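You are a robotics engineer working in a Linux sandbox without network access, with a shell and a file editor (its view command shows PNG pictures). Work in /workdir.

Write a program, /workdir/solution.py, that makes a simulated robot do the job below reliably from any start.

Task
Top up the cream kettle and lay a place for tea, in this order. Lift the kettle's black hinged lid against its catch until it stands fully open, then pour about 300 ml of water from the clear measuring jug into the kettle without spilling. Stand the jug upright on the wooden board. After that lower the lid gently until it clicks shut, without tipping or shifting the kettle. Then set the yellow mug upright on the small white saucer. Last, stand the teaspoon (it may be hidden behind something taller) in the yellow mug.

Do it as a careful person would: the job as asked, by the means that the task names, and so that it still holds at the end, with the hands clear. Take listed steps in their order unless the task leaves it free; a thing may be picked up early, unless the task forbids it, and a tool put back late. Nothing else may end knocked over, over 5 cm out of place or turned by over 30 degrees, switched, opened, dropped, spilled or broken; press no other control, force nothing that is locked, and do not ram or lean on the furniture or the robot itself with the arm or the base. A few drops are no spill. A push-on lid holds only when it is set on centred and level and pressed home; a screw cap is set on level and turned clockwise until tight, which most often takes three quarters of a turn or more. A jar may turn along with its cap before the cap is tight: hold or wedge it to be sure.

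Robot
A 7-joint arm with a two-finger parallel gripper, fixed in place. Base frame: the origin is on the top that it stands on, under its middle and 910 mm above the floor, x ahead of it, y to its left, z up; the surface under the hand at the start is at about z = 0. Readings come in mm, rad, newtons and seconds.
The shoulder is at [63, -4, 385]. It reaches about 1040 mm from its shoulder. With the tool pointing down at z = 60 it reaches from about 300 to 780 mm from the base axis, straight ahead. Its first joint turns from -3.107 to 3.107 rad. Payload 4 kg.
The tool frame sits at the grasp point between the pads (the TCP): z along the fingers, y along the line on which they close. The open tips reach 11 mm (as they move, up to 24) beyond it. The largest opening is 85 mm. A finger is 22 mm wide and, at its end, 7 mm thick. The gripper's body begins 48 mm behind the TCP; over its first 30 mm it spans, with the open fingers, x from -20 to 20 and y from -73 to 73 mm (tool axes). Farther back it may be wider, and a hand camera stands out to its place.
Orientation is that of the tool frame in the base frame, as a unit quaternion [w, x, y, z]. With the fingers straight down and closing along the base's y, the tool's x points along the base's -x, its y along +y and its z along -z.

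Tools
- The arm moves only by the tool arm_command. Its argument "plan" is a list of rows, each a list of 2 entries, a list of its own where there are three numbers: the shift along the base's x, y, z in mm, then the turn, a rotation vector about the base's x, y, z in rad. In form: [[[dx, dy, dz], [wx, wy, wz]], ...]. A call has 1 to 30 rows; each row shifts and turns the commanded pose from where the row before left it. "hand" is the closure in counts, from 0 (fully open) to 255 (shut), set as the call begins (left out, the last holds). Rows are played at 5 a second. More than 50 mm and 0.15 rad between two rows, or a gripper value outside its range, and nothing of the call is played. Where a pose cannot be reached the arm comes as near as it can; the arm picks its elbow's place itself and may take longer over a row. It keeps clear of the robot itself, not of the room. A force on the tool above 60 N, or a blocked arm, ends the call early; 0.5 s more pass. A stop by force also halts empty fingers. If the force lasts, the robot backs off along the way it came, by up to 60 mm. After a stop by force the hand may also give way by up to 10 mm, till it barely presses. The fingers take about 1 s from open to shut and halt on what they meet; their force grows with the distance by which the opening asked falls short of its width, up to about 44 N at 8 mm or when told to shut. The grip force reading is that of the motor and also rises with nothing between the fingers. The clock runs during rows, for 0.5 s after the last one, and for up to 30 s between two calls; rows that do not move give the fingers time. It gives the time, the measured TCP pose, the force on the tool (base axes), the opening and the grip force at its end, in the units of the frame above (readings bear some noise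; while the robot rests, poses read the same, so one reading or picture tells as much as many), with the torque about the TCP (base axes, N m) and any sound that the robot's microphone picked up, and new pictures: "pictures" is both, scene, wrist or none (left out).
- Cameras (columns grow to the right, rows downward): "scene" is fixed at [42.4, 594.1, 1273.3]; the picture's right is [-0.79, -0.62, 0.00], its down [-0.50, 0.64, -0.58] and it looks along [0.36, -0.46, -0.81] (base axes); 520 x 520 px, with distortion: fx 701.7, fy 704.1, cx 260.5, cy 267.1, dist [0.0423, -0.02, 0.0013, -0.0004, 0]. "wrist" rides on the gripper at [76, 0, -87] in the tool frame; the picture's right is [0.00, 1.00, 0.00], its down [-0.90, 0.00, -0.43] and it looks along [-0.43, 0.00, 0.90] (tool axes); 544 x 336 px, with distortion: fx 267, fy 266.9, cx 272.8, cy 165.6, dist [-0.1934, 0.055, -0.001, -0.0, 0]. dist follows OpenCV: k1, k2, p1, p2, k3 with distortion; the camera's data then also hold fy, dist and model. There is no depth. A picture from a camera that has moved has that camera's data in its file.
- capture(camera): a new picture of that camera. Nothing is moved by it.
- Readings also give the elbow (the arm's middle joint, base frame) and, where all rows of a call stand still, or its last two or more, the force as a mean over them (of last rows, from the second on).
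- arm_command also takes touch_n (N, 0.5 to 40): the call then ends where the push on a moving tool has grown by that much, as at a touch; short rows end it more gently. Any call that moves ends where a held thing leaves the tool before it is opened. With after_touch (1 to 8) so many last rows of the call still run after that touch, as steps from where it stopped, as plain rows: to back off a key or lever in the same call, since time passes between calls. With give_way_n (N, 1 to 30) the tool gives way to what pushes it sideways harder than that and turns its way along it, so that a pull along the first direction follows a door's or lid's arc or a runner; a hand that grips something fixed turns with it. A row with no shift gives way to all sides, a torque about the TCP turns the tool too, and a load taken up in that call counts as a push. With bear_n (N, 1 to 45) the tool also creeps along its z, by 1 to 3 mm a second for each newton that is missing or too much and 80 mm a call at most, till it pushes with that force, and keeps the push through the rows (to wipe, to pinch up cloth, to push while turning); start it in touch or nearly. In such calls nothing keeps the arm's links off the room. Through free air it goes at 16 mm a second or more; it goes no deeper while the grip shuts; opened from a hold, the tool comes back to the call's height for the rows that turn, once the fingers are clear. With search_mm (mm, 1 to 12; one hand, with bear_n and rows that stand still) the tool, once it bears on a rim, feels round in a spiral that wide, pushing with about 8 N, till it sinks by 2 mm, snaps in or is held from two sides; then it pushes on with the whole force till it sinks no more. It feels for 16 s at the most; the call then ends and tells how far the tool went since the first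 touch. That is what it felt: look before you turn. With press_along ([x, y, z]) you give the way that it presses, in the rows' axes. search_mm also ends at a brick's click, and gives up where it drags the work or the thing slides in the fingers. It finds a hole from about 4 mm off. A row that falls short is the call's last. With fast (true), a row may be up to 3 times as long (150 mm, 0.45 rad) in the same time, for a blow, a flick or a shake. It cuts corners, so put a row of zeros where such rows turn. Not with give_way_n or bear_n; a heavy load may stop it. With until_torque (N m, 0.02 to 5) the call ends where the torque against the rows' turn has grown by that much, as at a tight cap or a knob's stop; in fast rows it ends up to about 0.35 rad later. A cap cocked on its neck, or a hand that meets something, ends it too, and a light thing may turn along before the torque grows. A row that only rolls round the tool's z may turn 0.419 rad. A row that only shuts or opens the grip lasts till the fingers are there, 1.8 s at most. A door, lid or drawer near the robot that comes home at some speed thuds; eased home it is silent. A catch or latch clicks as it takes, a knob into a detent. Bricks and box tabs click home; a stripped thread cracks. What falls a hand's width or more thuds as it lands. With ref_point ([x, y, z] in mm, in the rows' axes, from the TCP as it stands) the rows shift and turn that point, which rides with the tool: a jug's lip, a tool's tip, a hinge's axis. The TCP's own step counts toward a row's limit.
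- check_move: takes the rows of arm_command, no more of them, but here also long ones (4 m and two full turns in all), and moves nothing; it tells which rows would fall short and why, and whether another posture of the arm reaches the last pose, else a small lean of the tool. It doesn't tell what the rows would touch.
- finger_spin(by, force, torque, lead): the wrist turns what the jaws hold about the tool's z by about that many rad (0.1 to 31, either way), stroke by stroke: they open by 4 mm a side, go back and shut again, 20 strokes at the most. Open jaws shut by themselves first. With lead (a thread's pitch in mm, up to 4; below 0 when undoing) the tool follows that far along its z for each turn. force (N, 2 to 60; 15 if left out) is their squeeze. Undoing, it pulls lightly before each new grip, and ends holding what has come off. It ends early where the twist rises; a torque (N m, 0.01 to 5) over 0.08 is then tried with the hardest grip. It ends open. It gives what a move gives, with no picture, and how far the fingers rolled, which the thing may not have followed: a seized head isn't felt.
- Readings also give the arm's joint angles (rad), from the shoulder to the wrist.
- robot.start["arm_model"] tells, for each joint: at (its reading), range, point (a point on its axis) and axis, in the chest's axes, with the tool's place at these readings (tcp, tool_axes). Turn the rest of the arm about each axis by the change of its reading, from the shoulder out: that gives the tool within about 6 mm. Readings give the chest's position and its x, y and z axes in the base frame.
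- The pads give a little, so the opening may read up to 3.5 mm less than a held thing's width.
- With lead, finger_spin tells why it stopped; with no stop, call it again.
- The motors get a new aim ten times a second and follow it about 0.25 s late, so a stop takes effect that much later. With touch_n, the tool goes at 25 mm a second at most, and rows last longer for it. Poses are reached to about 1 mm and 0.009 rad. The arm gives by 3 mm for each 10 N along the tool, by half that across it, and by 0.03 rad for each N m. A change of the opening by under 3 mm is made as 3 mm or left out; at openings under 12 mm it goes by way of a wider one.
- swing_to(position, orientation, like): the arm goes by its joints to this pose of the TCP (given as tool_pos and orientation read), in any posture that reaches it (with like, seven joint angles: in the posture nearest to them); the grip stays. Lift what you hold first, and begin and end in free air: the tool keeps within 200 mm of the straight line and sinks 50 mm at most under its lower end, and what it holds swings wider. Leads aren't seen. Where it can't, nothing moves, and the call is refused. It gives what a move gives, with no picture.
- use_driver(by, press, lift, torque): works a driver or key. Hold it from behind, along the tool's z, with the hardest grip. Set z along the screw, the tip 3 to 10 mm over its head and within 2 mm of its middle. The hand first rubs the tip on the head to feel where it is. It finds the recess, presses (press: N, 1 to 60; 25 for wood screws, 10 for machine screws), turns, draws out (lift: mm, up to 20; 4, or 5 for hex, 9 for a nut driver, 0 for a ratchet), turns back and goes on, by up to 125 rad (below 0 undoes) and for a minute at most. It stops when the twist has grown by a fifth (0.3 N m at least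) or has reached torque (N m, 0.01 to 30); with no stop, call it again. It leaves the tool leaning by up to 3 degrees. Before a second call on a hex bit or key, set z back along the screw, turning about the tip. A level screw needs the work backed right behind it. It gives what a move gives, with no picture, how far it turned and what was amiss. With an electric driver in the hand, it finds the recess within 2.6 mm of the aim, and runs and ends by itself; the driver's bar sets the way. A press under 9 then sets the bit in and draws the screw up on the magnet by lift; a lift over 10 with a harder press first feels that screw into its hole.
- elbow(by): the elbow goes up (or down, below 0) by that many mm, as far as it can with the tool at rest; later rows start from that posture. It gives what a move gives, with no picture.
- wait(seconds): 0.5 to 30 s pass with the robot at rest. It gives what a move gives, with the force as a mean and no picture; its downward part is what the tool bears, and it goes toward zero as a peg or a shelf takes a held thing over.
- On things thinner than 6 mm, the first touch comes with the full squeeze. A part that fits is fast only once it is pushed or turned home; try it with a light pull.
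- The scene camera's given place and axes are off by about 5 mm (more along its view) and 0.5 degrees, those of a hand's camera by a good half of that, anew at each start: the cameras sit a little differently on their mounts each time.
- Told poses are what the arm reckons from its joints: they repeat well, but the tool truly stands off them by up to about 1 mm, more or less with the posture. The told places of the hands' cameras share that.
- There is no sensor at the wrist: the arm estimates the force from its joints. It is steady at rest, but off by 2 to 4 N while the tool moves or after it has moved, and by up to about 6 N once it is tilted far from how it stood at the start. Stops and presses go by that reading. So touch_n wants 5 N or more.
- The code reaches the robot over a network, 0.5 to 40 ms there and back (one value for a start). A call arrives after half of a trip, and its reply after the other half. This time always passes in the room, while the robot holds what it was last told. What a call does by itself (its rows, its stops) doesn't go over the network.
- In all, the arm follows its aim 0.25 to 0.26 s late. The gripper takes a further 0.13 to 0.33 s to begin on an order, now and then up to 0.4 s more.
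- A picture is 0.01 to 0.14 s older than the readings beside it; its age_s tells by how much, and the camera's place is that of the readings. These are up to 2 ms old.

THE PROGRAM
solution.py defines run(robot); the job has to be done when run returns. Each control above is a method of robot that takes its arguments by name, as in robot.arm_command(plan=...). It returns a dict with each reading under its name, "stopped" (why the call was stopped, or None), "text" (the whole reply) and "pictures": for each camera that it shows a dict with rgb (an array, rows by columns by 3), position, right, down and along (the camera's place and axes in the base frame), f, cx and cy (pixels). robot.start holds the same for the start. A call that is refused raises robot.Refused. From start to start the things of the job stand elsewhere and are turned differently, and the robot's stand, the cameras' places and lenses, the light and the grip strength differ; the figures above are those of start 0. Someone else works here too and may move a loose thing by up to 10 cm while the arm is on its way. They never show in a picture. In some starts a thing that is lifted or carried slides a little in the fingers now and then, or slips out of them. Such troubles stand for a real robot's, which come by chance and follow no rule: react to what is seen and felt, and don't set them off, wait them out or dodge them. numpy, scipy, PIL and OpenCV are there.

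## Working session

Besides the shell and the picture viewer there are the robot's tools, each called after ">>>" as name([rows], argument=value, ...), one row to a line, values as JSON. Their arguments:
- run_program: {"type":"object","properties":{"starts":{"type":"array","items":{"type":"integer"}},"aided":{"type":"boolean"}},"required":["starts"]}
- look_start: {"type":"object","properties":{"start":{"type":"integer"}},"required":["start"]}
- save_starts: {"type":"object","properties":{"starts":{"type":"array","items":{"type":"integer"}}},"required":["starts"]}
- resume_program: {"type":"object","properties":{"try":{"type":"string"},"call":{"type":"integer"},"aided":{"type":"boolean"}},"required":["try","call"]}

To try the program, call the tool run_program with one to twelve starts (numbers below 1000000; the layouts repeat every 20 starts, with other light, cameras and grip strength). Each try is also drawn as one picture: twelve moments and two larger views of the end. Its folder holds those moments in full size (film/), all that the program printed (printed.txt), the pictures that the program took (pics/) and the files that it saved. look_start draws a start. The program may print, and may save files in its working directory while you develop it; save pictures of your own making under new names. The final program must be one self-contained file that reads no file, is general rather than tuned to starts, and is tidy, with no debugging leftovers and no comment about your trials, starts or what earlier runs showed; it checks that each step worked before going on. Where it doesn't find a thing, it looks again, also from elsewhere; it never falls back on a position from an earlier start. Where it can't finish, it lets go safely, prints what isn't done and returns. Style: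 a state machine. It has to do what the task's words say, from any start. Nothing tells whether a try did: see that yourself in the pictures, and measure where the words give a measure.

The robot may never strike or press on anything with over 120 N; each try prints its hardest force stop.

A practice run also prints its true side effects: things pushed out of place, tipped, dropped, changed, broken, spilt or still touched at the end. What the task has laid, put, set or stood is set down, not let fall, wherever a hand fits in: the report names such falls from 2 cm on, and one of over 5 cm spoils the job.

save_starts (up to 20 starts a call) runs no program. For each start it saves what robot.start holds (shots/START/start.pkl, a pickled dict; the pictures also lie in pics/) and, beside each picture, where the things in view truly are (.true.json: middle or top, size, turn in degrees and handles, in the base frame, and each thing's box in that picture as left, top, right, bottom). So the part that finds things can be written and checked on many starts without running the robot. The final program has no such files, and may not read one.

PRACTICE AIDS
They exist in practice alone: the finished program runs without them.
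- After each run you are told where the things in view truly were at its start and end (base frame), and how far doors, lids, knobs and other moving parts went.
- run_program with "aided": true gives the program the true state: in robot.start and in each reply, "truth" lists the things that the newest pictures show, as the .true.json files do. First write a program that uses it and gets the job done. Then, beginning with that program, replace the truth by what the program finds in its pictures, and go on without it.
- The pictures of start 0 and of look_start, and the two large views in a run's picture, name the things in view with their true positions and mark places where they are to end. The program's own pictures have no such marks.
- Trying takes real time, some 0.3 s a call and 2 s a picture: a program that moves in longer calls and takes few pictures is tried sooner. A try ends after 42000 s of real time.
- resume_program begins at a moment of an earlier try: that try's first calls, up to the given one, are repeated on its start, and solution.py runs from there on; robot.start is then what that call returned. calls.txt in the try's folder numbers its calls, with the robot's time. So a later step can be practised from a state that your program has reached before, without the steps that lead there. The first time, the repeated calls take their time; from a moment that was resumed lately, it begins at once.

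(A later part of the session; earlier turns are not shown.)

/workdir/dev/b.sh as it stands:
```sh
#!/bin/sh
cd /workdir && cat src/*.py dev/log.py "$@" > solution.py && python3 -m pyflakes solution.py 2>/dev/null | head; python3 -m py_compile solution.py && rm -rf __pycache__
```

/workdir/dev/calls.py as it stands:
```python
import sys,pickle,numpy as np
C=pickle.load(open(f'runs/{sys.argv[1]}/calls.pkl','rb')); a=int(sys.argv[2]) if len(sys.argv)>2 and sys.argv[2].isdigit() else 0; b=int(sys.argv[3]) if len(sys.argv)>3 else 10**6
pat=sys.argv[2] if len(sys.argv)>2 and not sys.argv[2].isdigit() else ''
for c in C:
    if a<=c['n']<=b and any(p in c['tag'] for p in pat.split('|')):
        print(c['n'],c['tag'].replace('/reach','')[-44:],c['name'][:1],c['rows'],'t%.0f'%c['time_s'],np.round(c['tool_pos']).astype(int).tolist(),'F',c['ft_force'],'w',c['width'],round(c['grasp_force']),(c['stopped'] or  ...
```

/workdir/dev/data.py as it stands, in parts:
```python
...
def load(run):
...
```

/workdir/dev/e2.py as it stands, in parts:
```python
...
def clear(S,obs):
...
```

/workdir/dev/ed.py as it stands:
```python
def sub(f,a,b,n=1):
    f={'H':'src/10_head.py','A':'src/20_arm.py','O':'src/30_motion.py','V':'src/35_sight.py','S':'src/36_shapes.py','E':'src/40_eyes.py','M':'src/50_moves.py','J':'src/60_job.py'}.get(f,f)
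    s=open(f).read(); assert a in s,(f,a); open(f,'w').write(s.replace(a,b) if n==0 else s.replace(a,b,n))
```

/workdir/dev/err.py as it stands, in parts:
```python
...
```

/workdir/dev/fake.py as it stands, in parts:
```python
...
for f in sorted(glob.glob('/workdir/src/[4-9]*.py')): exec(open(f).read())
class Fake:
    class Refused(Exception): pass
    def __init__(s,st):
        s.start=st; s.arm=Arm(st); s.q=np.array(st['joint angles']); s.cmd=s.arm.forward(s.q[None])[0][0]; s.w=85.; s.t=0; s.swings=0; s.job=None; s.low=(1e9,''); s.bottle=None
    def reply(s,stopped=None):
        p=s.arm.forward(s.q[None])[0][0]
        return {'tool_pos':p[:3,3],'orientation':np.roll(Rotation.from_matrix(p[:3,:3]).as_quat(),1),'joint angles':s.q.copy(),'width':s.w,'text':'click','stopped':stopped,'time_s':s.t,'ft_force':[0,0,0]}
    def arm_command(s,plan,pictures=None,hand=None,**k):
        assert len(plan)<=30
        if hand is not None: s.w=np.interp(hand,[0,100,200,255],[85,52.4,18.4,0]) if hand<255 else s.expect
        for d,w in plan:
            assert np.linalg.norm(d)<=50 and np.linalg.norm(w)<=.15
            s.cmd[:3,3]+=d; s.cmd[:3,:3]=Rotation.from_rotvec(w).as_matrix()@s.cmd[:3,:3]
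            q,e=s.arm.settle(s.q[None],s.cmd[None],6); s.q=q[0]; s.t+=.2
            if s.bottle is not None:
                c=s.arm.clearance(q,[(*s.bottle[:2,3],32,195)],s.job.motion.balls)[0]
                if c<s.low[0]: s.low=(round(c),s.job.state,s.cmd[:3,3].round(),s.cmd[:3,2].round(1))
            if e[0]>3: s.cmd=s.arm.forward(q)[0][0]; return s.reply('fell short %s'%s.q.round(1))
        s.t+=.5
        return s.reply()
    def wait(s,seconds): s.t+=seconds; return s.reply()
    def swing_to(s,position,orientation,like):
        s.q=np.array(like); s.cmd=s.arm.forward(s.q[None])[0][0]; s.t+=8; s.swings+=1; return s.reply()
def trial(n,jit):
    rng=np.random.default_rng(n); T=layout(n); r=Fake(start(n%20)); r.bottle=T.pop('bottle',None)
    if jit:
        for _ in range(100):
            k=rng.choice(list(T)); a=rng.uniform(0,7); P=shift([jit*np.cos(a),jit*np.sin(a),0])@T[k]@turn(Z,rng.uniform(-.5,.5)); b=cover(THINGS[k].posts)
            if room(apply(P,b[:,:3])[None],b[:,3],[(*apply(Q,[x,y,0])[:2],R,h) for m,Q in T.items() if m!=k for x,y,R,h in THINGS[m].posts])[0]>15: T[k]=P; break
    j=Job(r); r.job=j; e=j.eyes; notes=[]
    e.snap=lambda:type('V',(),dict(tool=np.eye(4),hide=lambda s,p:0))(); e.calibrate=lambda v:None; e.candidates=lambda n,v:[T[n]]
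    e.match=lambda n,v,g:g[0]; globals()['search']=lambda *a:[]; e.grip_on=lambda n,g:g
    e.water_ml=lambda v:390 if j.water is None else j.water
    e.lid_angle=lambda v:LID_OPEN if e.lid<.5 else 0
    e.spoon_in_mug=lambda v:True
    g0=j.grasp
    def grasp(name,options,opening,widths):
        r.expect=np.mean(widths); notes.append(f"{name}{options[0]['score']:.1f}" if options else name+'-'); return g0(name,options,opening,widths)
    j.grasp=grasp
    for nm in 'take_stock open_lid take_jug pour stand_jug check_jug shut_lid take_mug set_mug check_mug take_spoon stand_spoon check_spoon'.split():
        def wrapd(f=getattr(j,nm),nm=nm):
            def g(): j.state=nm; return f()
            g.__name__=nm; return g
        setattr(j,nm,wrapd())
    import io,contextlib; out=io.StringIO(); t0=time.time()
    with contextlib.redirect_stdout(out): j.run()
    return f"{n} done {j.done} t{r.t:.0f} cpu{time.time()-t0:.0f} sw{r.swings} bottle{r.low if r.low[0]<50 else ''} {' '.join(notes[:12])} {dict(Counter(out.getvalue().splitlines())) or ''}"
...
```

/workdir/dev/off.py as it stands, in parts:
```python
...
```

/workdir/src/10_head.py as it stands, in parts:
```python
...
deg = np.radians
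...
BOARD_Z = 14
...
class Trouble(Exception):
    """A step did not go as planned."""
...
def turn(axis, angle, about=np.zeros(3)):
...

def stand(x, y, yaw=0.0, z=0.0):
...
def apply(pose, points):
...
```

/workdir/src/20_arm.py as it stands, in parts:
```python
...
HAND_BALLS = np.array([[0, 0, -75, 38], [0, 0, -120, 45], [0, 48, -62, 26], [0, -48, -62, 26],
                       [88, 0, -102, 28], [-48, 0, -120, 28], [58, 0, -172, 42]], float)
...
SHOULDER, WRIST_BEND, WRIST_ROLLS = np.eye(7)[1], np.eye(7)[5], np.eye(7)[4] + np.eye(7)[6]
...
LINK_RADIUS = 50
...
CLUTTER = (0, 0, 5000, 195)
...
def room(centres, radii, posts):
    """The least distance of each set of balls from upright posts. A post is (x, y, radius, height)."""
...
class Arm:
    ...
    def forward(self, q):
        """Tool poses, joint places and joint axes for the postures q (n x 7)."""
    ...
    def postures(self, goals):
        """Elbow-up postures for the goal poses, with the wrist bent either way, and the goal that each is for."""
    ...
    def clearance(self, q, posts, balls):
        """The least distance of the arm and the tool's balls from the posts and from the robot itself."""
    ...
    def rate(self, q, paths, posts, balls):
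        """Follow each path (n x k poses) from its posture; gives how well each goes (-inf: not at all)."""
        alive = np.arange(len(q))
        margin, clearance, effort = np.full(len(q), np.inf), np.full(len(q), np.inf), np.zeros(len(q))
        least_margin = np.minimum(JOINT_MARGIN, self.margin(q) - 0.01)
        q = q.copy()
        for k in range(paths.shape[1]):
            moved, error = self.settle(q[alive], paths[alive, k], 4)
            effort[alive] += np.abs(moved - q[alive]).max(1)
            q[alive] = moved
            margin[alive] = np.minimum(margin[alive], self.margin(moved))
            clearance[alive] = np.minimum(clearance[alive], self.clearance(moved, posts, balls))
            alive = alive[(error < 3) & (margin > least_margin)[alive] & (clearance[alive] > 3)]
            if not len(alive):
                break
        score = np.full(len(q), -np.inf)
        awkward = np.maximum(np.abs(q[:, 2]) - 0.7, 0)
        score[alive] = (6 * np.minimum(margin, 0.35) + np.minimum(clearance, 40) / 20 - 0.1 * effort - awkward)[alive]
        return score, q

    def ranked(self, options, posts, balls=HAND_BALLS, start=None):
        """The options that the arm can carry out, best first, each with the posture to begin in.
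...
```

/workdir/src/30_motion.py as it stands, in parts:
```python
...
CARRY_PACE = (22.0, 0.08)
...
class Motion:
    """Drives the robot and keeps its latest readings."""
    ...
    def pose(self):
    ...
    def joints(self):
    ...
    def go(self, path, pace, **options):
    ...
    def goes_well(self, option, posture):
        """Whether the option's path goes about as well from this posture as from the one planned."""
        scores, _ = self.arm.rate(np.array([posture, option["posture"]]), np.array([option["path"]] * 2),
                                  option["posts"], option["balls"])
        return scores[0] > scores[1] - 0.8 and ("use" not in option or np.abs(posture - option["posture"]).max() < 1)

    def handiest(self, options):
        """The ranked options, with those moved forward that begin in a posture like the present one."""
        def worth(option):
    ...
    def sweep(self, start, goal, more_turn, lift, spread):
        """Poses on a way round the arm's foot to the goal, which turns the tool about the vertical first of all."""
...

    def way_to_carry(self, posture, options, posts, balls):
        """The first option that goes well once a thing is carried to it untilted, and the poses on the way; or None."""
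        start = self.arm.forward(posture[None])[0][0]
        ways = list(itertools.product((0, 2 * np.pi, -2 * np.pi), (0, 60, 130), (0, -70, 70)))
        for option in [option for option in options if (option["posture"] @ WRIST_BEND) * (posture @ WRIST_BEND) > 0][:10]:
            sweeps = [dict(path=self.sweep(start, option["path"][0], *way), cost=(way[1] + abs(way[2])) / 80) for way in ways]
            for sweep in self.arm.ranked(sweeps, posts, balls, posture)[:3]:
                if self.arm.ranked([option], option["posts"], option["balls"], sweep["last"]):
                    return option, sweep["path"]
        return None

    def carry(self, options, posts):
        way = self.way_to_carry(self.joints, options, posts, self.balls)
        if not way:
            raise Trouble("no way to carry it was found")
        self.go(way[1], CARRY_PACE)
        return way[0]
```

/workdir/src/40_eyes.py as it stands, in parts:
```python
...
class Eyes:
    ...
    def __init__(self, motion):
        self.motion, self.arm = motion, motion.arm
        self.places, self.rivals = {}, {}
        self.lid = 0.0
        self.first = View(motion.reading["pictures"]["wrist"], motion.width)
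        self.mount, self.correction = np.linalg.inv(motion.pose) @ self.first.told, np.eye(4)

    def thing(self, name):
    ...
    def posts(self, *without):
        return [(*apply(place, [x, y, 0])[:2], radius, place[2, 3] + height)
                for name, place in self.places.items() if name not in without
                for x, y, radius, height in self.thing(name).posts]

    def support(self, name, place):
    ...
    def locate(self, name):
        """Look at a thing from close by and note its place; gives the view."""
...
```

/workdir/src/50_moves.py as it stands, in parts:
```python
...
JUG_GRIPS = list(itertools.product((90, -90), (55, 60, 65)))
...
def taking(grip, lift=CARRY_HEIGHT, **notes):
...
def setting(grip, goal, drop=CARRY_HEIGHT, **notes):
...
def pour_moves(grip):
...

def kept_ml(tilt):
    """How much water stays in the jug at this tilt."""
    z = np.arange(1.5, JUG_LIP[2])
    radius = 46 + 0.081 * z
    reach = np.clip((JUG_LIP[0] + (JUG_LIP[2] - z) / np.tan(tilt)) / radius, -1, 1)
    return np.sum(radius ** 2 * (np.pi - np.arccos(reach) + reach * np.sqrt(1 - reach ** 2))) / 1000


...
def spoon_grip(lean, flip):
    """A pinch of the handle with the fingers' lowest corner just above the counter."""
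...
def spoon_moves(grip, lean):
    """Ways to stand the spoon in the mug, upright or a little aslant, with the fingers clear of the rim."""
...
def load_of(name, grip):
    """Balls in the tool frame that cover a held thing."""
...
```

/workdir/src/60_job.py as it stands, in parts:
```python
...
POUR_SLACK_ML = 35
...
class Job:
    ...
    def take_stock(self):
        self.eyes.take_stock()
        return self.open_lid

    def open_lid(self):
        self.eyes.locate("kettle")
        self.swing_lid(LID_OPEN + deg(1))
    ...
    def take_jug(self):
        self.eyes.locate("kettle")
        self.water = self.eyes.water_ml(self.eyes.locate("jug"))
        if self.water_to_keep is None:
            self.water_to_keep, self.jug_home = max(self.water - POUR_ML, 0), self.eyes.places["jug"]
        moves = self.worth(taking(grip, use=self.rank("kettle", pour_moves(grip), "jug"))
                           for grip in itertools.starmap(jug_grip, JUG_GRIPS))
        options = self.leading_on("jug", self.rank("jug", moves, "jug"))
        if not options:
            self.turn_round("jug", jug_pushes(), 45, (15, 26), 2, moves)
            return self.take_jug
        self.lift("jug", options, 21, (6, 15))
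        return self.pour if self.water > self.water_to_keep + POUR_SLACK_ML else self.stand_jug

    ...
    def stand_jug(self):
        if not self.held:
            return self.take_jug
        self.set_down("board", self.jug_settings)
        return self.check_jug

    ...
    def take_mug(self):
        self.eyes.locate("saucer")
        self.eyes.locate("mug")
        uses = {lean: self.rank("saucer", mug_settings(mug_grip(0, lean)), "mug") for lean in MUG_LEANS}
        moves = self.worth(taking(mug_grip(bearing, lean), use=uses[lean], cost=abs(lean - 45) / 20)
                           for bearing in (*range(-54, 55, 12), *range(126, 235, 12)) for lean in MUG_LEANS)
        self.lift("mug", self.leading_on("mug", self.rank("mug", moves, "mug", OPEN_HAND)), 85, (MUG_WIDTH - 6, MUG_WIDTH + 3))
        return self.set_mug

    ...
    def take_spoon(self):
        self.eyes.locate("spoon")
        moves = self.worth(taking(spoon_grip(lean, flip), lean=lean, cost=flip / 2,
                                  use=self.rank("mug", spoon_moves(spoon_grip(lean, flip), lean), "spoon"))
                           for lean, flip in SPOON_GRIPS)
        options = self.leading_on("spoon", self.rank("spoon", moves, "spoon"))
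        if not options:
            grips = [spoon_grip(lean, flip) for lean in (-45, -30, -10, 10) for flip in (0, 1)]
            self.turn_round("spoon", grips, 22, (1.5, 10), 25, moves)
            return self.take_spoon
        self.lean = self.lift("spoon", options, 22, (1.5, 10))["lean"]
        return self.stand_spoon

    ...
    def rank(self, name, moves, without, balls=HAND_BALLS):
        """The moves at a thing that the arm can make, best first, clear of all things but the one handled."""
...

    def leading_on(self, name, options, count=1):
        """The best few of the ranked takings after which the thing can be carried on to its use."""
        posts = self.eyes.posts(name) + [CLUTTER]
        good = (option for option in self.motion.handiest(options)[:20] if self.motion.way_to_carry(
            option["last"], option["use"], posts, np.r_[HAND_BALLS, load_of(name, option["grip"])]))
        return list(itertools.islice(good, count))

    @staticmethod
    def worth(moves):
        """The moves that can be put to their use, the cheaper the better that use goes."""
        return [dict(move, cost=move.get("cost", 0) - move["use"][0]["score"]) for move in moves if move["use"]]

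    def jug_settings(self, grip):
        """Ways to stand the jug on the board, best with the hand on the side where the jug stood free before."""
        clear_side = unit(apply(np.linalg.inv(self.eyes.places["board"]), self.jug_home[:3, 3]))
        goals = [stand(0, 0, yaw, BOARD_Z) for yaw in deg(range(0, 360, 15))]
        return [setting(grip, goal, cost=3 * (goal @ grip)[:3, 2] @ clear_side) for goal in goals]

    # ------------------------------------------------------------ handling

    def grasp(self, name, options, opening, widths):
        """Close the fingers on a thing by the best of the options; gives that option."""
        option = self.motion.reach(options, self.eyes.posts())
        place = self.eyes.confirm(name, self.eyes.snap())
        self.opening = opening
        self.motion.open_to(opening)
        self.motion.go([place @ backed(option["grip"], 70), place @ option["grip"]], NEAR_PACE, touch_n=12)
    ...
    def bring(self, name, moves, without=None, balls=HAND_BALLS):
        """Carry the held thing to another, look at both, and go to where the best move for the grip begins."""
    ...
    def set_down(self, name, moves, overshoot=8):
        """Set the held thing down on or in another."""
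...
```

```bash
cd /workdir && cat > dev/t.py <<'E'
import sys
src=open('/workdir/dev/fake.py').read().split("if __name__")[0]
exec(src)
oc=Motion.carry
def carry(self,options,posts):
    P=lambda *a:print(*a,file=sys.stderr)
    P('carry from',self.pose[:3,3].round(),self.pose[:3,2].round(2),self.joints.round(2),'n',len(options))
    try: return oc(self,options,posts)
    except Trouble:
        for o in options[:14]: P('  ',o['path'][0][:3,3].round(),o['path'][0][:3,2].round(2),o['posture'].round(2),round(o['score'],1))
        raise SystemExit
Motion.carry=carry
for n in map(int,sys.argv[1:]):
    try: print(trial(n,0)[:100],file=sys.stderr)
    except SystemExit: pass
E
export OMP_NUM_THREADS=1 OPENBLAS_NUM_THREADS=1; python3 dev/t.py 3 9 2>&1 | sed 's/np.float64//g; s/array//g'
```

```text
carry from [361.  44. 296.] [-0.32  0.75 -0.57] [-0.48  0.64 -0.05  1.85 -0.56  1.47  2.7 ] n 7
carry from [528. 126. 327.] [ 0.7   0.42 -0.57] [-0.09  0.29 -0.08  2.42 -2.31  0.6   2.77] n 7
carry from [528. 126. 327.] [ 0.7   0.42 -0.57] [-0.1   0.29 -0.1   2.42 -2.32  0.6   2.78] n 9
   [471. -97. 310.] [ 0.21 -0.79 -0.57] [ 0.41  0.51  0.01  2.06 -2.04 -1.13  0.63] 5.5
   [ 476. -122.  310.] [-0.   -0.82 -0.57] [ 0.31  0.6   0.01  1.86 -2.19 -1.27  0.68] 5.3
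   [459. -75. 310.] [ 0.41 -0.71 -0.57] [ 0.49  0.42  0.01  2.27 -1.84 -1.01  0.55] 4.8
   [ 476. -122.  310.] [-0.   -0.82 -0.57] [ 0.31  0.6   0.01  1.86  0.95  1.27 -2.46] 4.3
   [ 285. -113.  310.] [ 0.21  0.79 -0.57] [-1.16  0.53 -0.01  2.01  2.6  -1.46 -0.37] 1.6
   [ 284. -138.  310.] [ 0.    0.82 -0.57] [-1.06  0.63 -0.01  1.81  2.73 -1.6  -0.33] 1.3
   [293. -89. 310.] [ 0.41  0.71 -0.57] [-1.25  0.44 -0.01  2.21  2.45 -1.31 -0.38] 1.1
   [ 289. -163.  310.] [-0.21  0.79 -0.57] [-0.95  0.71 -0.01  1.62  2.84 -1.73 -0.27] 0.9
   [ 301. -185.  310.] [-0.41  0.71 -0.57] [-0.84  0.79 -0.01  1.44  2.96 -1.85 -0.18] 0.7
carry from [330. 120. 294.] [ 0.42 -0.76 -0.5 ] [ 1.29  0.61  0.13  2.07 -2.42 -1.32  0.41] n 9
carry from [470. -83. 317.] [ 0.22  0.84 -0.5 ] [-1.41  1.62 -1.88  1.68  0.7   1.32  1.02] n 9
   [ 654. -163.  324.] [ 0.87 -0.   -0.5 ] [-0.51  0.52 -0.05  2.1   0.73 -0.59 -0.37] 3.2
   [ 785. -114.  324.] [ 0.61  0.61 -0.5 ] [-0.52  0.94 -0.02  1.13  1.95 -1.1  -1.23] 3.0
   [ 607. -155.  324.] [ 0.84 -0.22 -0.5 ] [-0.3   0.43 -0.    2.3   0.05 -0.64 -0.02] 2.9
   [ 746. -142.  324.] [ 0.75  0.43 -0.5 ] [-0.58  0.78 -0.05  1.51  1.73 -0.85 -1.05] 2.8
   [ 563. -135.  324.] [ 0.75 -0.43 -0.5 ] [ 0.01  0.39  0.02  2.39  2.47  0.74 -2.89] 2.1
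   [815. -77. 324.] [ 0.43  0.75 -0.5 ] [-0.46  1.17 -0.01  0.62  2.08 -1.41 -1.41] 2.8
   [ 563. -135.  324.] [ 0.75 -0.43 -0.5 ] [ 0.01  0.39  0.02  2.39 -0.67 -0.74  0.25] 2.1
   [498. -66. 324.] [ 0.43 -0.75 -0.5 ] [ 0.5   0.49  0.01  2.16  1.32  1.1  -2.58] 0.5
   [498. -66. 324.] [ 0.43 -0.75 -0.5 ] [ 0.5   0.49  0.01  2.16 -1.82 -1.1   0.56] 0.5
```

```bash
cd /workdir && python3 - <<'E'
exec(open('dev/ed.py').read())
sub('A','''            effort[alive] += np.abs(moved - q[alive]).max(1)
''','''            step = np.abs(moved - q[alive]).max(1)
            smooth = (step < 1.2) & ((moved @ WRIST_BEND) * (q[alive] @ WRIST_BEND) > 0) & (np.abs(moved[:, 2]) < 1.3)
            effort[alive] += step
''')
sub('A','alive = alive[(error < 3) &','alive = alive[smooth & (error < 3) &')
s=open('src/30_motion.py').read(); i=s.index('    def way_to_carry(')
open('src/30_motion.py','w').write(s[:i]+'''    def way_to_carry(self, posture, options, posts, balls):
        """The best sweep from a posture to the first of the options that goes well after one, or None."""
        start = self.arm.forward(posture[None])[0][0]
        ways = list(itertools.product((0, 2 * np.pi, -2 * np.pi), (0, 60, 130, 220), (0, -70, 70, 150)))
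        for option in [option for option in options if (option["posture"] @ WRIST_BEND) * (posture @ WRIST_BEND) > 0][:10]:
            sweeps = self.arm.ranked([dict(path=self.sweep(start, option["path"][0], *way), cost=(way[1] + abs(way[2])) / 80,
                                           option=option) for way in ways], posts, balls, posture)
            if sweeps:
                scores, _ = self.arm.rate(np.array([sweep["last"] for sweep in sweeps]), np.array([option["path"]] * len(sweeps)),
                                          option["posts"], option["balls"])
                if np.isfinite(scores).any():
                    return sweeps[np.argmax(scores + [sweep["score"] for sweep in sweeps])]
        return None

    def carry(self, options, posts):
        """Carry what is held, without tilting it on the way, to where one of the options begins."""
        way = self.way_to_carry(self.joints, options, posts, self.balls)
        if not way:
            raise Trouble("no way to carry it was found")
        self.go(way["path"], CARRY_PACE)
        return way["option"]


''')
sub('O','"use" not in option','"uses" not in option')
sub('J','''        """The best few of the ranked takings after which the thing can be carried on to its use."""
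        posts = self.eyes.posts(name) + [CLUTTER]
        good = (option for option in self.motion.handiest(options)[:20] if self.motion.way_to_carry(
            option["last"], option["use"], posts, np.r_[HAND_BALLS, load_of(name, option["grip"])]))
        return list(itertools.islice(good, count))
''','''        """The best of the ranked takings after which the thing can be carried on to its uses, as a list of one or none."""
        posts = self.eyes.posts(name) + [CLUTTER]
        for option in self.motion.handiest(options)[:20]:
            way, balls = option, np.r_[HAND_BALLS, load_of(name, option["grip"])]
            for use in option["uses"]:
                way = way and self.motion.way_to_carry(way["last"], use, posts, balls)
            if way:
                return [option]
        return []
''')
sub('J','def leading_on(self, name, options, count=1):','def leading_on(self, name, options):')
sub('J','''        """The moves that can be put to their use, the cheaper the better that use goes."""
        return [dict(move, cost=move.get("cost", 0) - move["use"][0]["score"]) for move in moves if move["use"]]''','''        """The takings that can be put to their uses, the cheaper the better the first use goes."""
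        return [dict(move, cost=move.get("cost", 0) - move["uses"][0][0]["score"]) for move in moves if all(move["uses"])]''')
sub('J','''        moves = self.worth(taking(grip, use=self.rank("kettle", pour_moves(grip), "jug"))
                           for grip in itertools.starmap(jug_grip, JUG_GRIPS))''','''        to_pour = self.water > self.water_to_keep + POUR_SLACK_ML
        uses = [("kettle", pour_moves)] * int(to_pour) + [("board", jug_settings)]
        moves = self.worth(taking(grip, uses=[self.rank(name, ways(grip), "jug") for name, ways in uses])
                           for grip in itertools.starmap(jug_grip, JUG_GRIPS))''')
sub('J','return self.pour if self.water > self.water_to_keep + POUR_SLACK_ML else self.stand_jug','return self.pour if to_pour else self.stand_jug')
sub('J','use=uses[lean]','uses=[uses[lean]]')
sub('J','use=self.rank("mug", spoon_moves(spoon_grip(lean, flip), lean), "spoon"))','uses=[self.rank("mug", spoon_moves(spoon_grip(lean, flip), lean), "spoon")])')
sub('J','self.set_down("board", self.jug_settings)','self.set_down("board", jug_settings)')
s=open('src/60_job.py').read(); i=s.index('    def jug_settings('); j=s.index('    # ------------------------------------------------------------ handling')
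open('src/60_job.py','w').write(s[:i]+s[j:])
sub('M','''def kept_ml(''','''def jug_settings(grip):
    return [setting(grip, stand(x, 0, yaw, BOARD_Z), cost=abs(x) / 40) for x in (0, -35, 35) for yaw in deg(range(0, 360, 15))]


def kept_ml(''')
sub('E','''        return [(*apply(place, [x, y, 0])[:2], radius, place[2, 3] + height)
                for name, place in self.places.items() if name not in without
                for x, y, radius, height in self.thing(name).posts]
''','''        return self.keep_out + [(*apply(place, [x, y, 0])[:2], radius, place[2, 3] + height)
                                for name, place in self.places.items() if name not in without
                                for x, y, radius, height in self.thing(name).posts]

    def fence_off(self):
        """Keep the arm away from the sink's side of the board, where bottles and the tap stand."""
        board, jug = (self.arm.bearing(self.places[name][:3, 3]) for name in ("board", "jug"))
        bearings = board + np.sign(board - jug) * deg([40, 64, 86])
        self.keep_out = [(*(self.arm.foot + distance * np.array([np.cos(bearing), np.sin(bearing)])), 70, height)
                         for bearing, height in zip(bearings, (200, 430, 430)) for distance in (270, 380, 490)]
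''')
sub('E','self.places, self.rivals = {}, {}','self.places, self.rivals, self.keep_out = {}, {}, []')
sub('J','''        self.eyes.take_stock()
''','''        self.eyes.take_stock()
        for name in ("board", "jug"):
            self.eyes.locate(name)
        self.eyes.fence_off()
''')
sub('dev/fake.py',"c=s.arm.clearance(q,[(*s.bottle[:2,3],32,195)],s.job.motion.balls)[0]","c=clear(s.arm,q,[(*s.bottle[:2,3],32,195)]+[(*apply(s.bottle,[-250,y,0])[:2],30,420) for y in(20,-40,-100,-160,-200)],s.job.motion.balls)[0]")
sub('dev/fake.py',"class Fake:","""def clear(arm,q,posts,balls):
    poses, places, _ = arm.forward(q); t = np.linspace(0, 1, 6)[:, None]
    links = [places[:, None, a] * (1 - t) + places[:, None, b] * t for a, b in ((2, 3), (3, 5), (5, 6))]
    return room(np.concatenate(links + [balls[:, :3] @ poses[:, :3, :3].transpose(0, 2, 1) + poses[:, None, :3, 3]], 1),np.r_[np.full(18, LINK_RADIUS), balls[:, 3]],posts)
class Fake:""")
sub('dev/fake.py',"r.bottle=T.pop('bottle',None)","r.bottle=T.pop('bottle',None)\n    if r.bottle is None: r.bottle=stand(*(T['saucer'][:2,3]+[-609,-34]))\n    if n%20==11: r.bottle=r.bottle@turn(Z,deg(35))")
E
export OMP_NUM_THREADS=1 OPENBLAS_NUM_THREADS=1; time python3 dev/fake.py 0 20 | sed 's/array//g' | cut -c1-260
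```

```text
0 done 6 t387 cpu8 sw4 bottle kettle3.9 jug10.2 jug6.3 kettle3.8 mug7.1 spoon12.0 spoon8.1 
1 done 6 t375 cpu8 sw5 bottle kettle3.1 jug11.9 jug7.9 kettle3.7 mug7.9 spoon12.0 spoon8.1 
2 done 6 t315 cpu5 sw4 bottle kettle2.7 jug6.9 kettle3.9 mug7.6 spoon7.2 
3 done 6 t363 cpu8 sw3 bottle kettle3.1 jug11.1 jug5.6 kettle3.6 mug7.6 spoon12.1 spoon8.1 
4 done 6 t299 cpu6 sw1 bottle kettle3.9 jug5.8 kettle3.9 mug8.1 spoon3.6 
5 done 6 t363 cpu7 sw5 bottle kettle3.9 jug11.9 jug7.9 kettle3.9 mug7.9 spoon7.8 
6 done 6 t302 cpu6 sw1 bottle kettle3.9 jug7.5 kettle3.9 mug8.1 spoon7.4 
7 done 6 t381 cpu9 sw4 bottle kettle3.9 jug10.9 jug6.9 kettle3.8 mug8.1 spoon11.9 spoon8.1 
8 done 6 t362 cpu8 sw4 bottle kettle2.3 jug12.0 jug8.0 kettle3.9 mug7.6 spoon12.0 spoon8.1 
9 done 6 t344 cpu7 sw2 bottle kettle3.9 jug7.3 kettle3.6 mug7.6 spoon7.9 spoon6.8 
10 done 6 t354 cpu8 sw4 bottle kettle3.9 jug10.7 jug6.7 kettle3.9 mug7.5 spoon7.2 
11 done 6 t354 cpu8 sw4 bottle kettle3.4 jug10.8 jug6.8 kettle2.8 mug7.1 spoon12.0 spoon8.1 
12 done 6 t347 cpu6 sw5 bottle kettle2.6 jug5.9 kettle3.9 mug7.6 spoon9.9 spoon8.1 
13 done 6 t353 cpu7 sw3 bottle kettle3.9 jug11.4 jug7.4 kettle3.9 mug7.9 spoon5.0 
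14 done 6 t341 cpu7 sw3 bottle kettle1.3 jug5.7 kettle3.5 mug8.1 spoon12.0 spoon8.1 
15 done 6 t355 cpu7 sw6 bottle kettle3.9 jug5.1 kettle3.9 mug7.6 spoon11.6 spoon8.1 
16 done 6 t361 cpu7 sw4 bottle kettle3.9 jug11.6 jug7.7 kettle3.9 mug7.6 spoon5.4 
17 done 6 t381 cpu9 sw3 bottle(15, 'stand_jug', ([ 404., -216.,  130.]), ([-0.2,  0.8, -0.6])) kettle2.7 jug11.8 jug6.4 kettle3.8 mug8.1 spoon10.4 spoon7.8 
18 done 6 t351 cpu6 sw4 bottle kettle3.9 jug11.8 jug7.7 kettle3.9 mug7.4 spoon8.1 
19 done 2 t163 cpu3 sw0 bottle kettle2.9 jug6.8 {'pour: no way to carry it was found': 2, 'stand_jug: no way to carry it was found': 7, 'Not done: stand the jug on the board, shut the lid, set the mug on the saucer, stand the spoon in the mug': 1}
real	1m14.040s
user	2m20.520s
sys	0m0.106s
```

```bash
cd /workdir && sed -i 's/deg(\[40, 64, 86\])/deg([37, 62, 85])/' src/40_eyes.py
dev/b.sh
```

```text
(no output)
```

>>> run_program(starts=[4,12], aided=true)

```text
start 4: the program ran to its end; ended at 209 s after 98 calls; force stops 0; side effects: none; picture: runs/012_start4/film.png
truly, at the start (base frame, mm): kettle lid middle [659.0, -27.0, 199.0], turned to -0.0 degrees (shut 0.0, open 82.0); measuring jug middle [445.0, 197.0, 73.0], turned 167.0 degrees; kettle middle [660.0, 1.0, 98.0], turned 90.0 degrees; board top [453.0, -122.0, 14.0], turned 103.0 degrees; mug middle [679.0, -228.0, 48.0], turned 77.0 degrees; saucer top [850.0, -230.0, 6.0], turned 0.0 degrees; teaspoon middle [676.0, 237.0, 7.0], turned 40.0 degrees; dish soap cap middle [243.0, -274.0, 183.0], turned -110.0 degrees; dish soap bottle middle [243.0, -274.0, 95.0], turned -110.0 degrees
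truly, at the end (base frame, mm): kettle lid middle [661.0, 23.0, 256.0], turned to 81.9 degrees (shut 0.0, open 82.0); measuring jug middle [445.0, 200.0, 73.0], turned 167.0 degrees; kettle middle [661.0, 1.0, 98.0], turned 90.0 degrees; board top [453.0, -122.0, 14.0], turned 103.0 degrees; mug middle [679.0, -228.0, 48.0], turned 77.0 degrees; saucer top [850.0, -230.0, 6.0], turned 0.0 degrees; teaspoon middle [676.0, 237.0, 7.0], turned 40.0 degrees; mug yellow top [675.0, -245.0, 7.0], turned 77.0 degrees
truly, parts that move: kettle lid turns from 0 (shut) to 82 (open) degrees: -0 at the start, -0 to 82 on the way, 81.9 at the end; kettle switch turns from 0 (shut) to 14 (open) degrees: -0 at the start, -0 to -0 on the way, 0 at the end; tap lever turns from 0 (shut) to 40 (open) degrees: 0 at the start, 0 to 0 on the way, 0 at the end
pour: the kettle was not found
pour: the kettle was not found
pour: the arm was stopped: out of reach
pour: the arm was stopped: out of reach
pour: the arm was stopped: out of reach
pour: the arm was stopped: out of reach
pour: the arm was stopped: out of reach
Not done: pour the water, stand the jug on the board, shut the lid, set the mug on the saucer, stand the spoon in the mug
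done 1 t 209.1 ml [375] lid [np.float64(79.5)]

start 12: the program ran to its end; ended at 128 s after 64 calls; force stops 0; side effects: none; picture: runs/012_start12/film.png
truly, at the start (base frame, mm): kettle lid middle [664.0, 28.0, 199.0], turned to -0.0 degrees (shut 0.0, open 82.0); measuring jug middle [417.0, 141.0, 73.0], turned -14.0 degrees; kettle middle [664.0, 0.0, 98.0], turned -89.0 degrees; board top [430.0, -80.0, 14.0], turned 0.0 degrees; mug middle [676.0, -242.0, 48.0], turned 170.0 degrees; saucer top [850.0, -180.0, 6.0], turned 0.0 degrees; teaspoon middle [752.0, 319.0, 7.0], turned -150.0 degrees
truly, at the end (base frame, mm): kettle lid middle [661.0, -25.0, 256.0], turned to 81.9 degrees (shut 0.0, open 82.0); measuring jug middle [417.0, 141.0, 73.0], turned -14.0 degrees; kettle middle [661.0, -3.0, 98.0], turned -90.0 degrees; board top [430.0, -80.0, 14.0], turned 0.0 degrees; mug middle [676.0, -242.0, 48.0], turned 170.0 degrees; saucer top [850.0, -180.0, 6.0], turned 0.0 degrees; teaspoon middle [752.0, 319.0, 7.0], turned -150.0 degrees; kettle switch middle [564.0, -28.0, 22.0], turned to 0.0 degrees (shut 0.0, open 14.0); wooden board middle [430.0, -80.0, 7.0], turned 0.0 degrees; kettle base middle [912.0, 20.0, 12.0], turned 0.0 degrees
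truly, parts that move: kettle lid turns from 0 (shut) to 82 (open) degrees: -0 at the start, -0 to 82 on the way, 81.9 at the end; kettle switch turns from 0 (shut) to 14 (open) degrees: -0 at the start, -0 to -0 on the way, 0 at the end; tap lever turns from 0 (shut) to 40 (open) degrees: 0 at the start, 0 to 0 on the way, 0 at the end; tap temperature dial turns from 0 (shut) to 60 (open) degrees: 0 at the start, 0 to 0 on the way, 0 at the end
open_lid: the lid does not stand open
open_lid: the kettle is no longer where it was
open_lid: the kettle is no longer where it was
open_lid: the kettle is no longer where it was
open_lid: the kettle is no longer where it was
open_lid: the kettle is no longer where it was
open_lid: the kettle is no longer where it was
Not done: open the lid, pour the water, stand the jug on the board, shut the lid, set the mug on the saucer, stand the spoon in the mug
done 0 t 128.2 ml [] lid [np.float64(-0.4)]
```

```bash
cd /workdir; python3 dev/calls.py 012_start4 'pour' | head -30; python3 dev/lg.py 'pour/bring:kettle/locate' 2 012_start4 >/dev/null; cp view/a.png view/b.png;  python3 dev/lg.py 'open_lid' 3 012_start12 >/dev/null; python3 -c "
import cv2; a=cv2.imread('/workdir/view/a.png'); cv2.imwrite('/workdir/view/a.png',a[:672]);a=cv2.imread('/workdir/view/b.png'); cv2.imwrite('/workdir/view/b.png',a[:672])"; python3 dev/calls.py 012_start12 'swing_lid' | head -12
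```

```text
44 pour/bring:kettle/carry a 24 t112 [498, -114, 328] F [-1.1, 0.1, -2.8] w 10.1 40  
46 pour/bring:kettle/locate:kettle/look/peek a 12 t116 [742, -58, 330] F [1.6, 1.8, -2.6] w 10.1 40  
48 pour/bring:kettle/locate:kettle/look/peek a 12 t119 [682, 108, 455] F [0.8, 0.1, -2.6] w 10.1 40  
50 pour/bring:kettle/locate:kettle/look/peek a 24 t124 [757, -382, 331] F [-0.4, 2.5, -3.4] w 10.1 39  
52 pour/bring:kettle/locate:kettle/look/peek a 6 t126 [757, -381, 330] F [-0.4, 1.5, -2.9] w 10.1 40  
54 pour/bring:kettle/locate:kettle/look/peek a 12 t130 [811, -284, 452] F [0.0, -0.1, -3.7] w 10.1 40  
56 pour/bring:kettle/locate:kettle/look/peek a 24 t135 [795, 212, 330] F [-0.2, -1.8, -2.7] w 10.1 40  
58 pour/bring:kettle/locate:kettle/look/peek a 6 t137 [797, 212, 331] F [-0.1, -0.7, -3.6] w 10.1 40  
60 pour/bring:kettle/locate:kettle/look/peek a 12 t140 [765, 319, 453] F [0.0, -0.8, -2.8] w 10.1 40  
64 pour/bring:kettle/carry a 30 t148 [566, -90, 504] F [0.0, 0.1, -0.6] w 10.1 40  
65 pour/bring:kettle/carry a 11 t151 [525, -153, 329] F [-0.2, -0.8, -3.2] w 10.1 40  
67 pour/bring:kettle/locate:kettle/look/peek a 18 t156 [786, -12, 332] F [0.3, -0.3, -3.4] w 10.1 40  
69 pour/bring:kettle/locate:kettle/look/peek a 18 t160 [672, 273, 456] F [1.0, -0.6, -3.4] w 10.1 40  
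73 pour/bring:kettle/carry a 30 t168 [514, -96, 362] F [1.1, 0.0, -2.3] w 10.1 39  
74 pour/bring:kettle/carry a 2 t169 [497, -114, 328] F [0.5, 1.8, -1.5] w 10.1 40  
75 pour/bring:kettle/locate:kettle/look/peek a 24 t175 [284, 192, 605] F [0.1, -3.2, -4.5] w 10.1 40  
78 pour/bring:kettle/carry a 30 t177 [302, 185, 633] F [-0.2, -1.6, -3.4] w 10.1 39  ["out of reach, approached as far as the arm can: row 3 (row 3: the arm would meet the robot's body; short by 11"]
81 pour/bring:kettle/carry a 30 t179 [302, 184, 635] F [0.0, -2.9, -4.0] w 10.1 40  ["out of reach, approached as far as the arm can: row 1 (row 1: the arm would meet the robot's body; short by 13"]
84 pour/bring:kettle/carry a 30 t180 [302, 184, 635] F [-0.1, -3.0, -4.0] w 10.1 39  ["out of reach, approached as far as the arm can: row 1 (row 1: the arm would meet the robot's body; short by 15"]
87 pour/bring:kettle/carry a 30 t182 [302, 184, 635] F [0.0, -3.0, -4.0] w 10.1 40  ["out of reach, approached as far as the arm can: row 1 (row 1: the arm would meet the robot's body; short by 15"]
90 pour/bring:kettle/carry a 30 t184 [302, 184, 635] F [0.0, -2.9, -3.9] w 10.1 40  ["out of reach, approached as far as the arm can: row 1 (row 1: the arm would meet the robot's body; short by 15"]
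19 open_lid/swing_lid/grasp:kettle/travel a 19 t44 [633, 92, 323] F [2.3, -2.1, -1.4] w 85.2 0  
21 open_lid/swing_lid/grasp:kettle/open_to a 3 t46 [633, 92, 323] F [2.2, -2.0, -1.3] w 49.2 0  
22 open_lid/swing_lid/grasp:kettle a 9 t50 [658, 48, 235] F [1.0, -1.5, -1.0] w 49.2 0  
23 open_lid/swing_lid/grasp:kettle/open_to a 3 t52 [659, 49, 236] F [4.3, -1.5, -0.4] w 23.6 31  
24 open_lid/swing_lid a 30 t59 [659, -8, 284] F [5.5, 1.0, -1.3] w 23.6 31  
25 open_lid/swing_lid a 21 t64 [658, -59, 283] F [1.9, 3.9, -7.1] w 23.6 30  
26 open_lid/swing_lid/release/open_to a 3 t66 [658, -59, 283] F [2.4, 0.8, -1.2] w 49.6 0  
27 open_lid/swing_lid/release a 9 t68 [634, -142, 338] F [2.5, 0.3, -0.7] w 49.6 0  
28 open_lid/swing_lid/release/open_to a 3 t70 [634, -142, 339] F [2.4, 1.1, -1.2] w 85.2 0  
33 open_lid/swing_lid/grasp:kettle/travel a 18 t80 [631, 91, 321] F [1.7, -2.2, -1.1] w 85.2 0  
40 open_lid/swing_lid/grasp:kettle/travel a 18 t90 [631, 90, 322] F [1.8, -1.1, -0.8] w 85.2 0  
45 open_lid/swing_lid/grasp:kettle/travel a 18 t99 [632, 91, 322] F [1.7, -1.0, -1.4] w 85.2 0  
```

View /workdir/view/b.png

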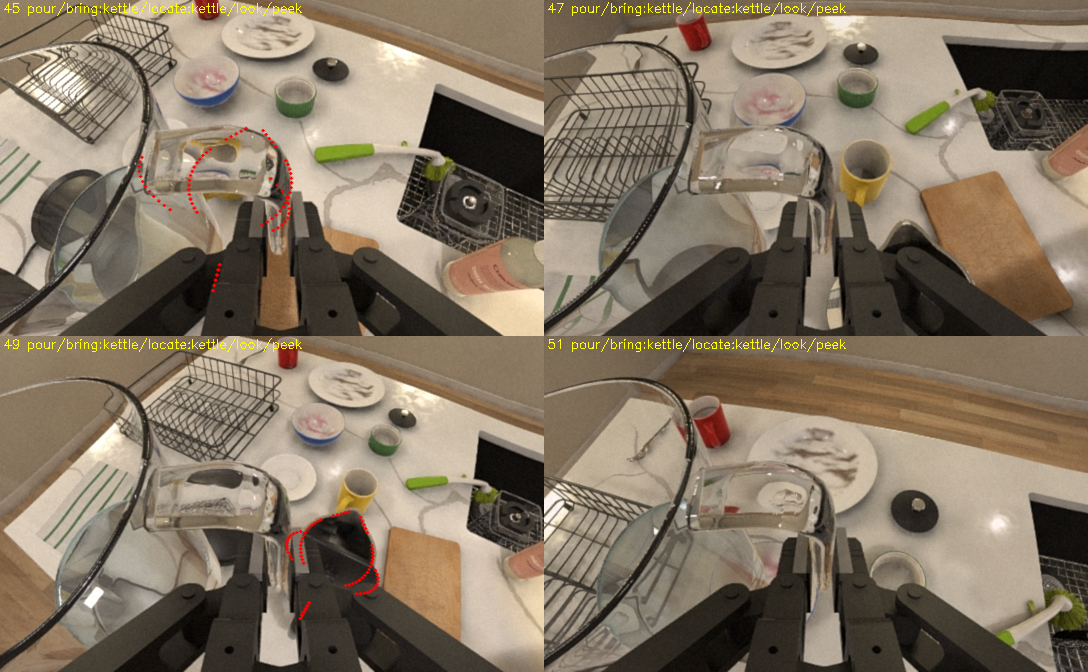

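View /workdir/view/a.png

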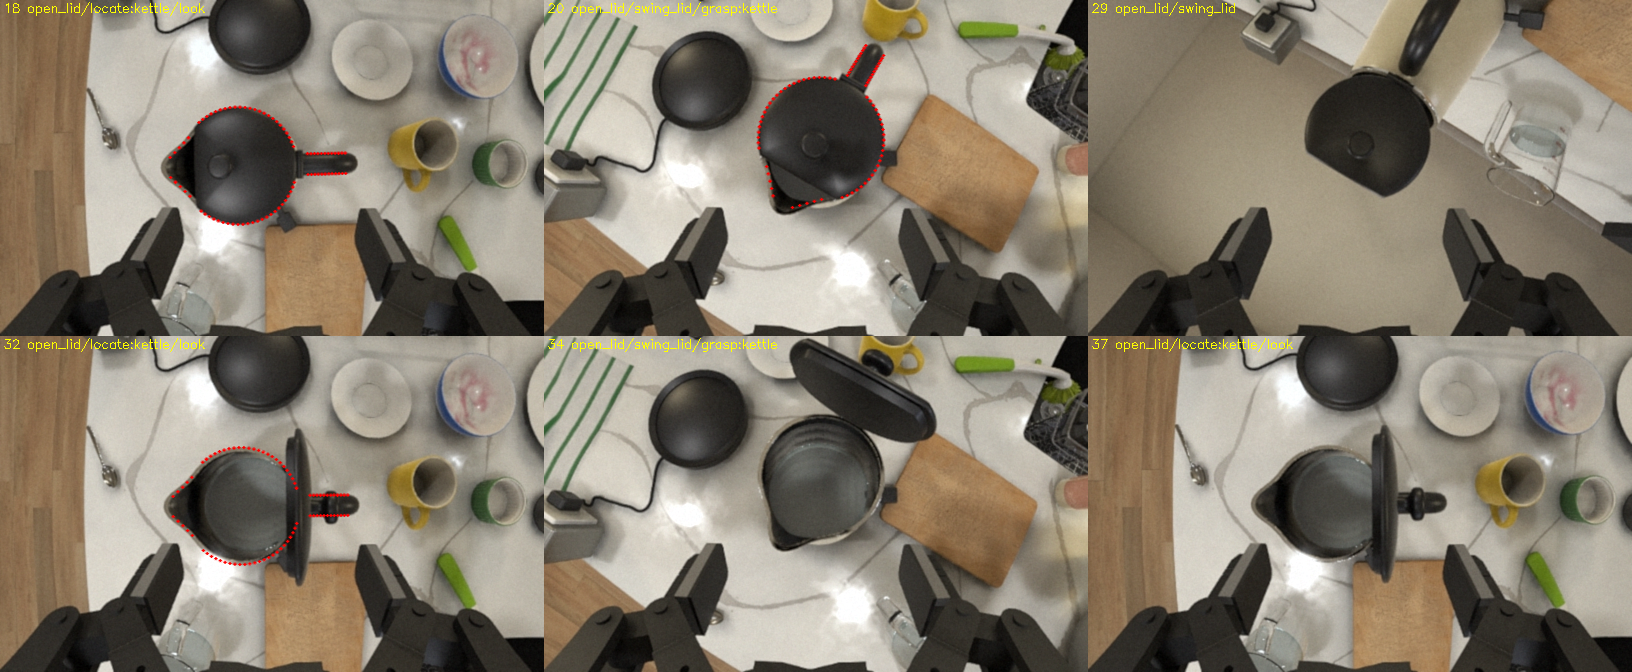

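```bash
cd /workdir && grep -l check_move dev/*.py; grep -rh -i -A2 "check_move\|would fall\|all rows" runs/00[2-7]*/printed.txt runs/00[2-7]*/calls.txt | head -20 | cut -c1-400; python3 dev/err.py 'kettle|jug|board' 012_start4 012_start12 | grep -v "NO M"; python3 dev/calls.py 012_start4 'swing_lid'; python3 dev/calls.py 012_start4 78 78; python3 -c "
import pickle
C=pickle.load(open('/workdir/runs/012_start4/calls.pkl','rb'))
for c in C:
    if c['n'] in(75,78): print(c['joint angles'],c['note'])"
```

```text
dev/e1.py
would fall short: row 1 (row 1: joint 6 at its end (1 is at the shoulder); short by 396.0 mm and 0.0 rad; no clear posture reaches the last pose from here)
{'stopped': None, 'text': 'would fall short: row 1 (row 1: joint 6 at its end (1 is at the shoulder); short by 396.0 mm and 0.0 rad; no clear posture reaches the last pose from here)', 'would fall short': 'row 1 (row 1: joint 6 at its end (1 is at the shoulder); short by 396.0 mm and 0.0 rad; no clear posture reaches the last pose from here)', 'truth': [{'name': 'kettle lid', 'centre': [609.0, -27
every row is in reach
would fall short: row 1, 2 (row 1: joint 6, 7 at its end (1 is at the shoulder); short by 2.0 mm and 1.955 rad; another posture of the arm reaches the last pose)
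time_s: 2.6
tool_pos: [483.3, -65.8, 452.0]
--
2 1.0 s check_move
3 1.0 s check_move
4 1.1 s check_move
5 2.6 s wait
6 2.7 s capture
take_stock:board:board 2 mean [ 0.7 -1.2 -0.1] sd [0.4 1.3 0.1] max [1.1 2.4 0.1] share>= 0.98
take_stock:jug:jug 2 mean [-0.2  0.3 -0.1] sd [0.5 0.2 0.2] max [0.7 0.6 0.2] share>= 0.97
open_lid:kettle 8 mean [ 1.3 -0.   0.4] sd [0.6 0.3 0.1] max [1.9 0.8 0.5] share>= 0.71
open_lid:kettle g 2 mean [ 1.4  0.1 -0.2] sd [1.2 0.5 0. ] max [2.6 0.6 0.2] share>= 0.93
take_jug:kettle 1 mean [1.2 1.  0.2] sd [0. 0. 0.] max [1.2 1.  0.2] share>= 0.71
take_jug:jug 1 mean [-0.7  0.2  0.2] sd [0. 0. 0.] max [0.7 0.2 0.2] share>= 0.99
take_jug:jug g 1 mean [ 0.1 -0.9 -2. ] sd [0. 0. 0.] max [0.1 0.9 2. ] share>= 0.88
pour:kettle 5 mean [-57.   13.5  -1.3] sd [72.  32.7 15.1] max [149.3  77.6  27.9] share>= 0.23
18 open_lid/swing_lid/grasp:kettle/travel a 3 t38 [629, -43, 333] F [0.6, -0.2, 0.1] w 85.1 0  
20 open_lid/swing_lid/grasp:kettle/open_to a 3 t40 [629, -43, 333] F [0.5, -0.2, 0.1] w 49.2 0  
21 open_lid/swing_lid/grasp:kettle a 9 t44 [654, -42, 238] F [0.8, -1.1, 1.1] w 49.2 0  
22 open_lid/swing_lid/grasp:kettle/open_to a 3 t47 [654, -42, 238] F [-1.6, 1.8, 1.9] w 23.9 40  
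23 open_lid/swing_lid a 30 t54 [655, 10, 280] F [-4.5, -0.7, -0.6] w 23.9 40  
24 open_lid/swing_lid a 21 t58 [656, 59, 278] F [1.3, -1.8, -2.2] w 23.9 40  
25 open_lid/swing_lid/release/open_to a 3 t61 [656, 59, 278] F [0.5, 0.3, 3.5] w 49.6 0  
26 open_lid/swing_lid/release a 9 t63 [631, 156, 291] F [0.7, 0.9, 1.6] w 49.6 0  
27 open_lid/swing_lid/release/open_to a 3 t65 [631, 156, 291] F [0.5, 0.8, 2.1] w 85.1 0  
78 pour/bring:kettle/carry a 30 t177 [302, 185, 633] F [-0.2, -1.6, -3.4] w 10.1 39  ["out of reach, approached as far as the arm can: row 3 (row 3: the arm would meet the robot's body; short by 11"]
[1.543, -0.478, -0.091, 1.99, 0.927, 1.412, -1.417] ["joints allow a turn about the tool's z of: [3.142, -4.712]"]
[1.529, -0.447, -0.044, 1.88, 0.93, 1.47, -1.367] ["out of reach, approached as far as the arm can: row 3 (row 3: the arm would meet the robot's body; short by 11.0 mm and 0.017 rad)", "joints allow a turn about the tool's z of: [2.269, -1.222]"]
```

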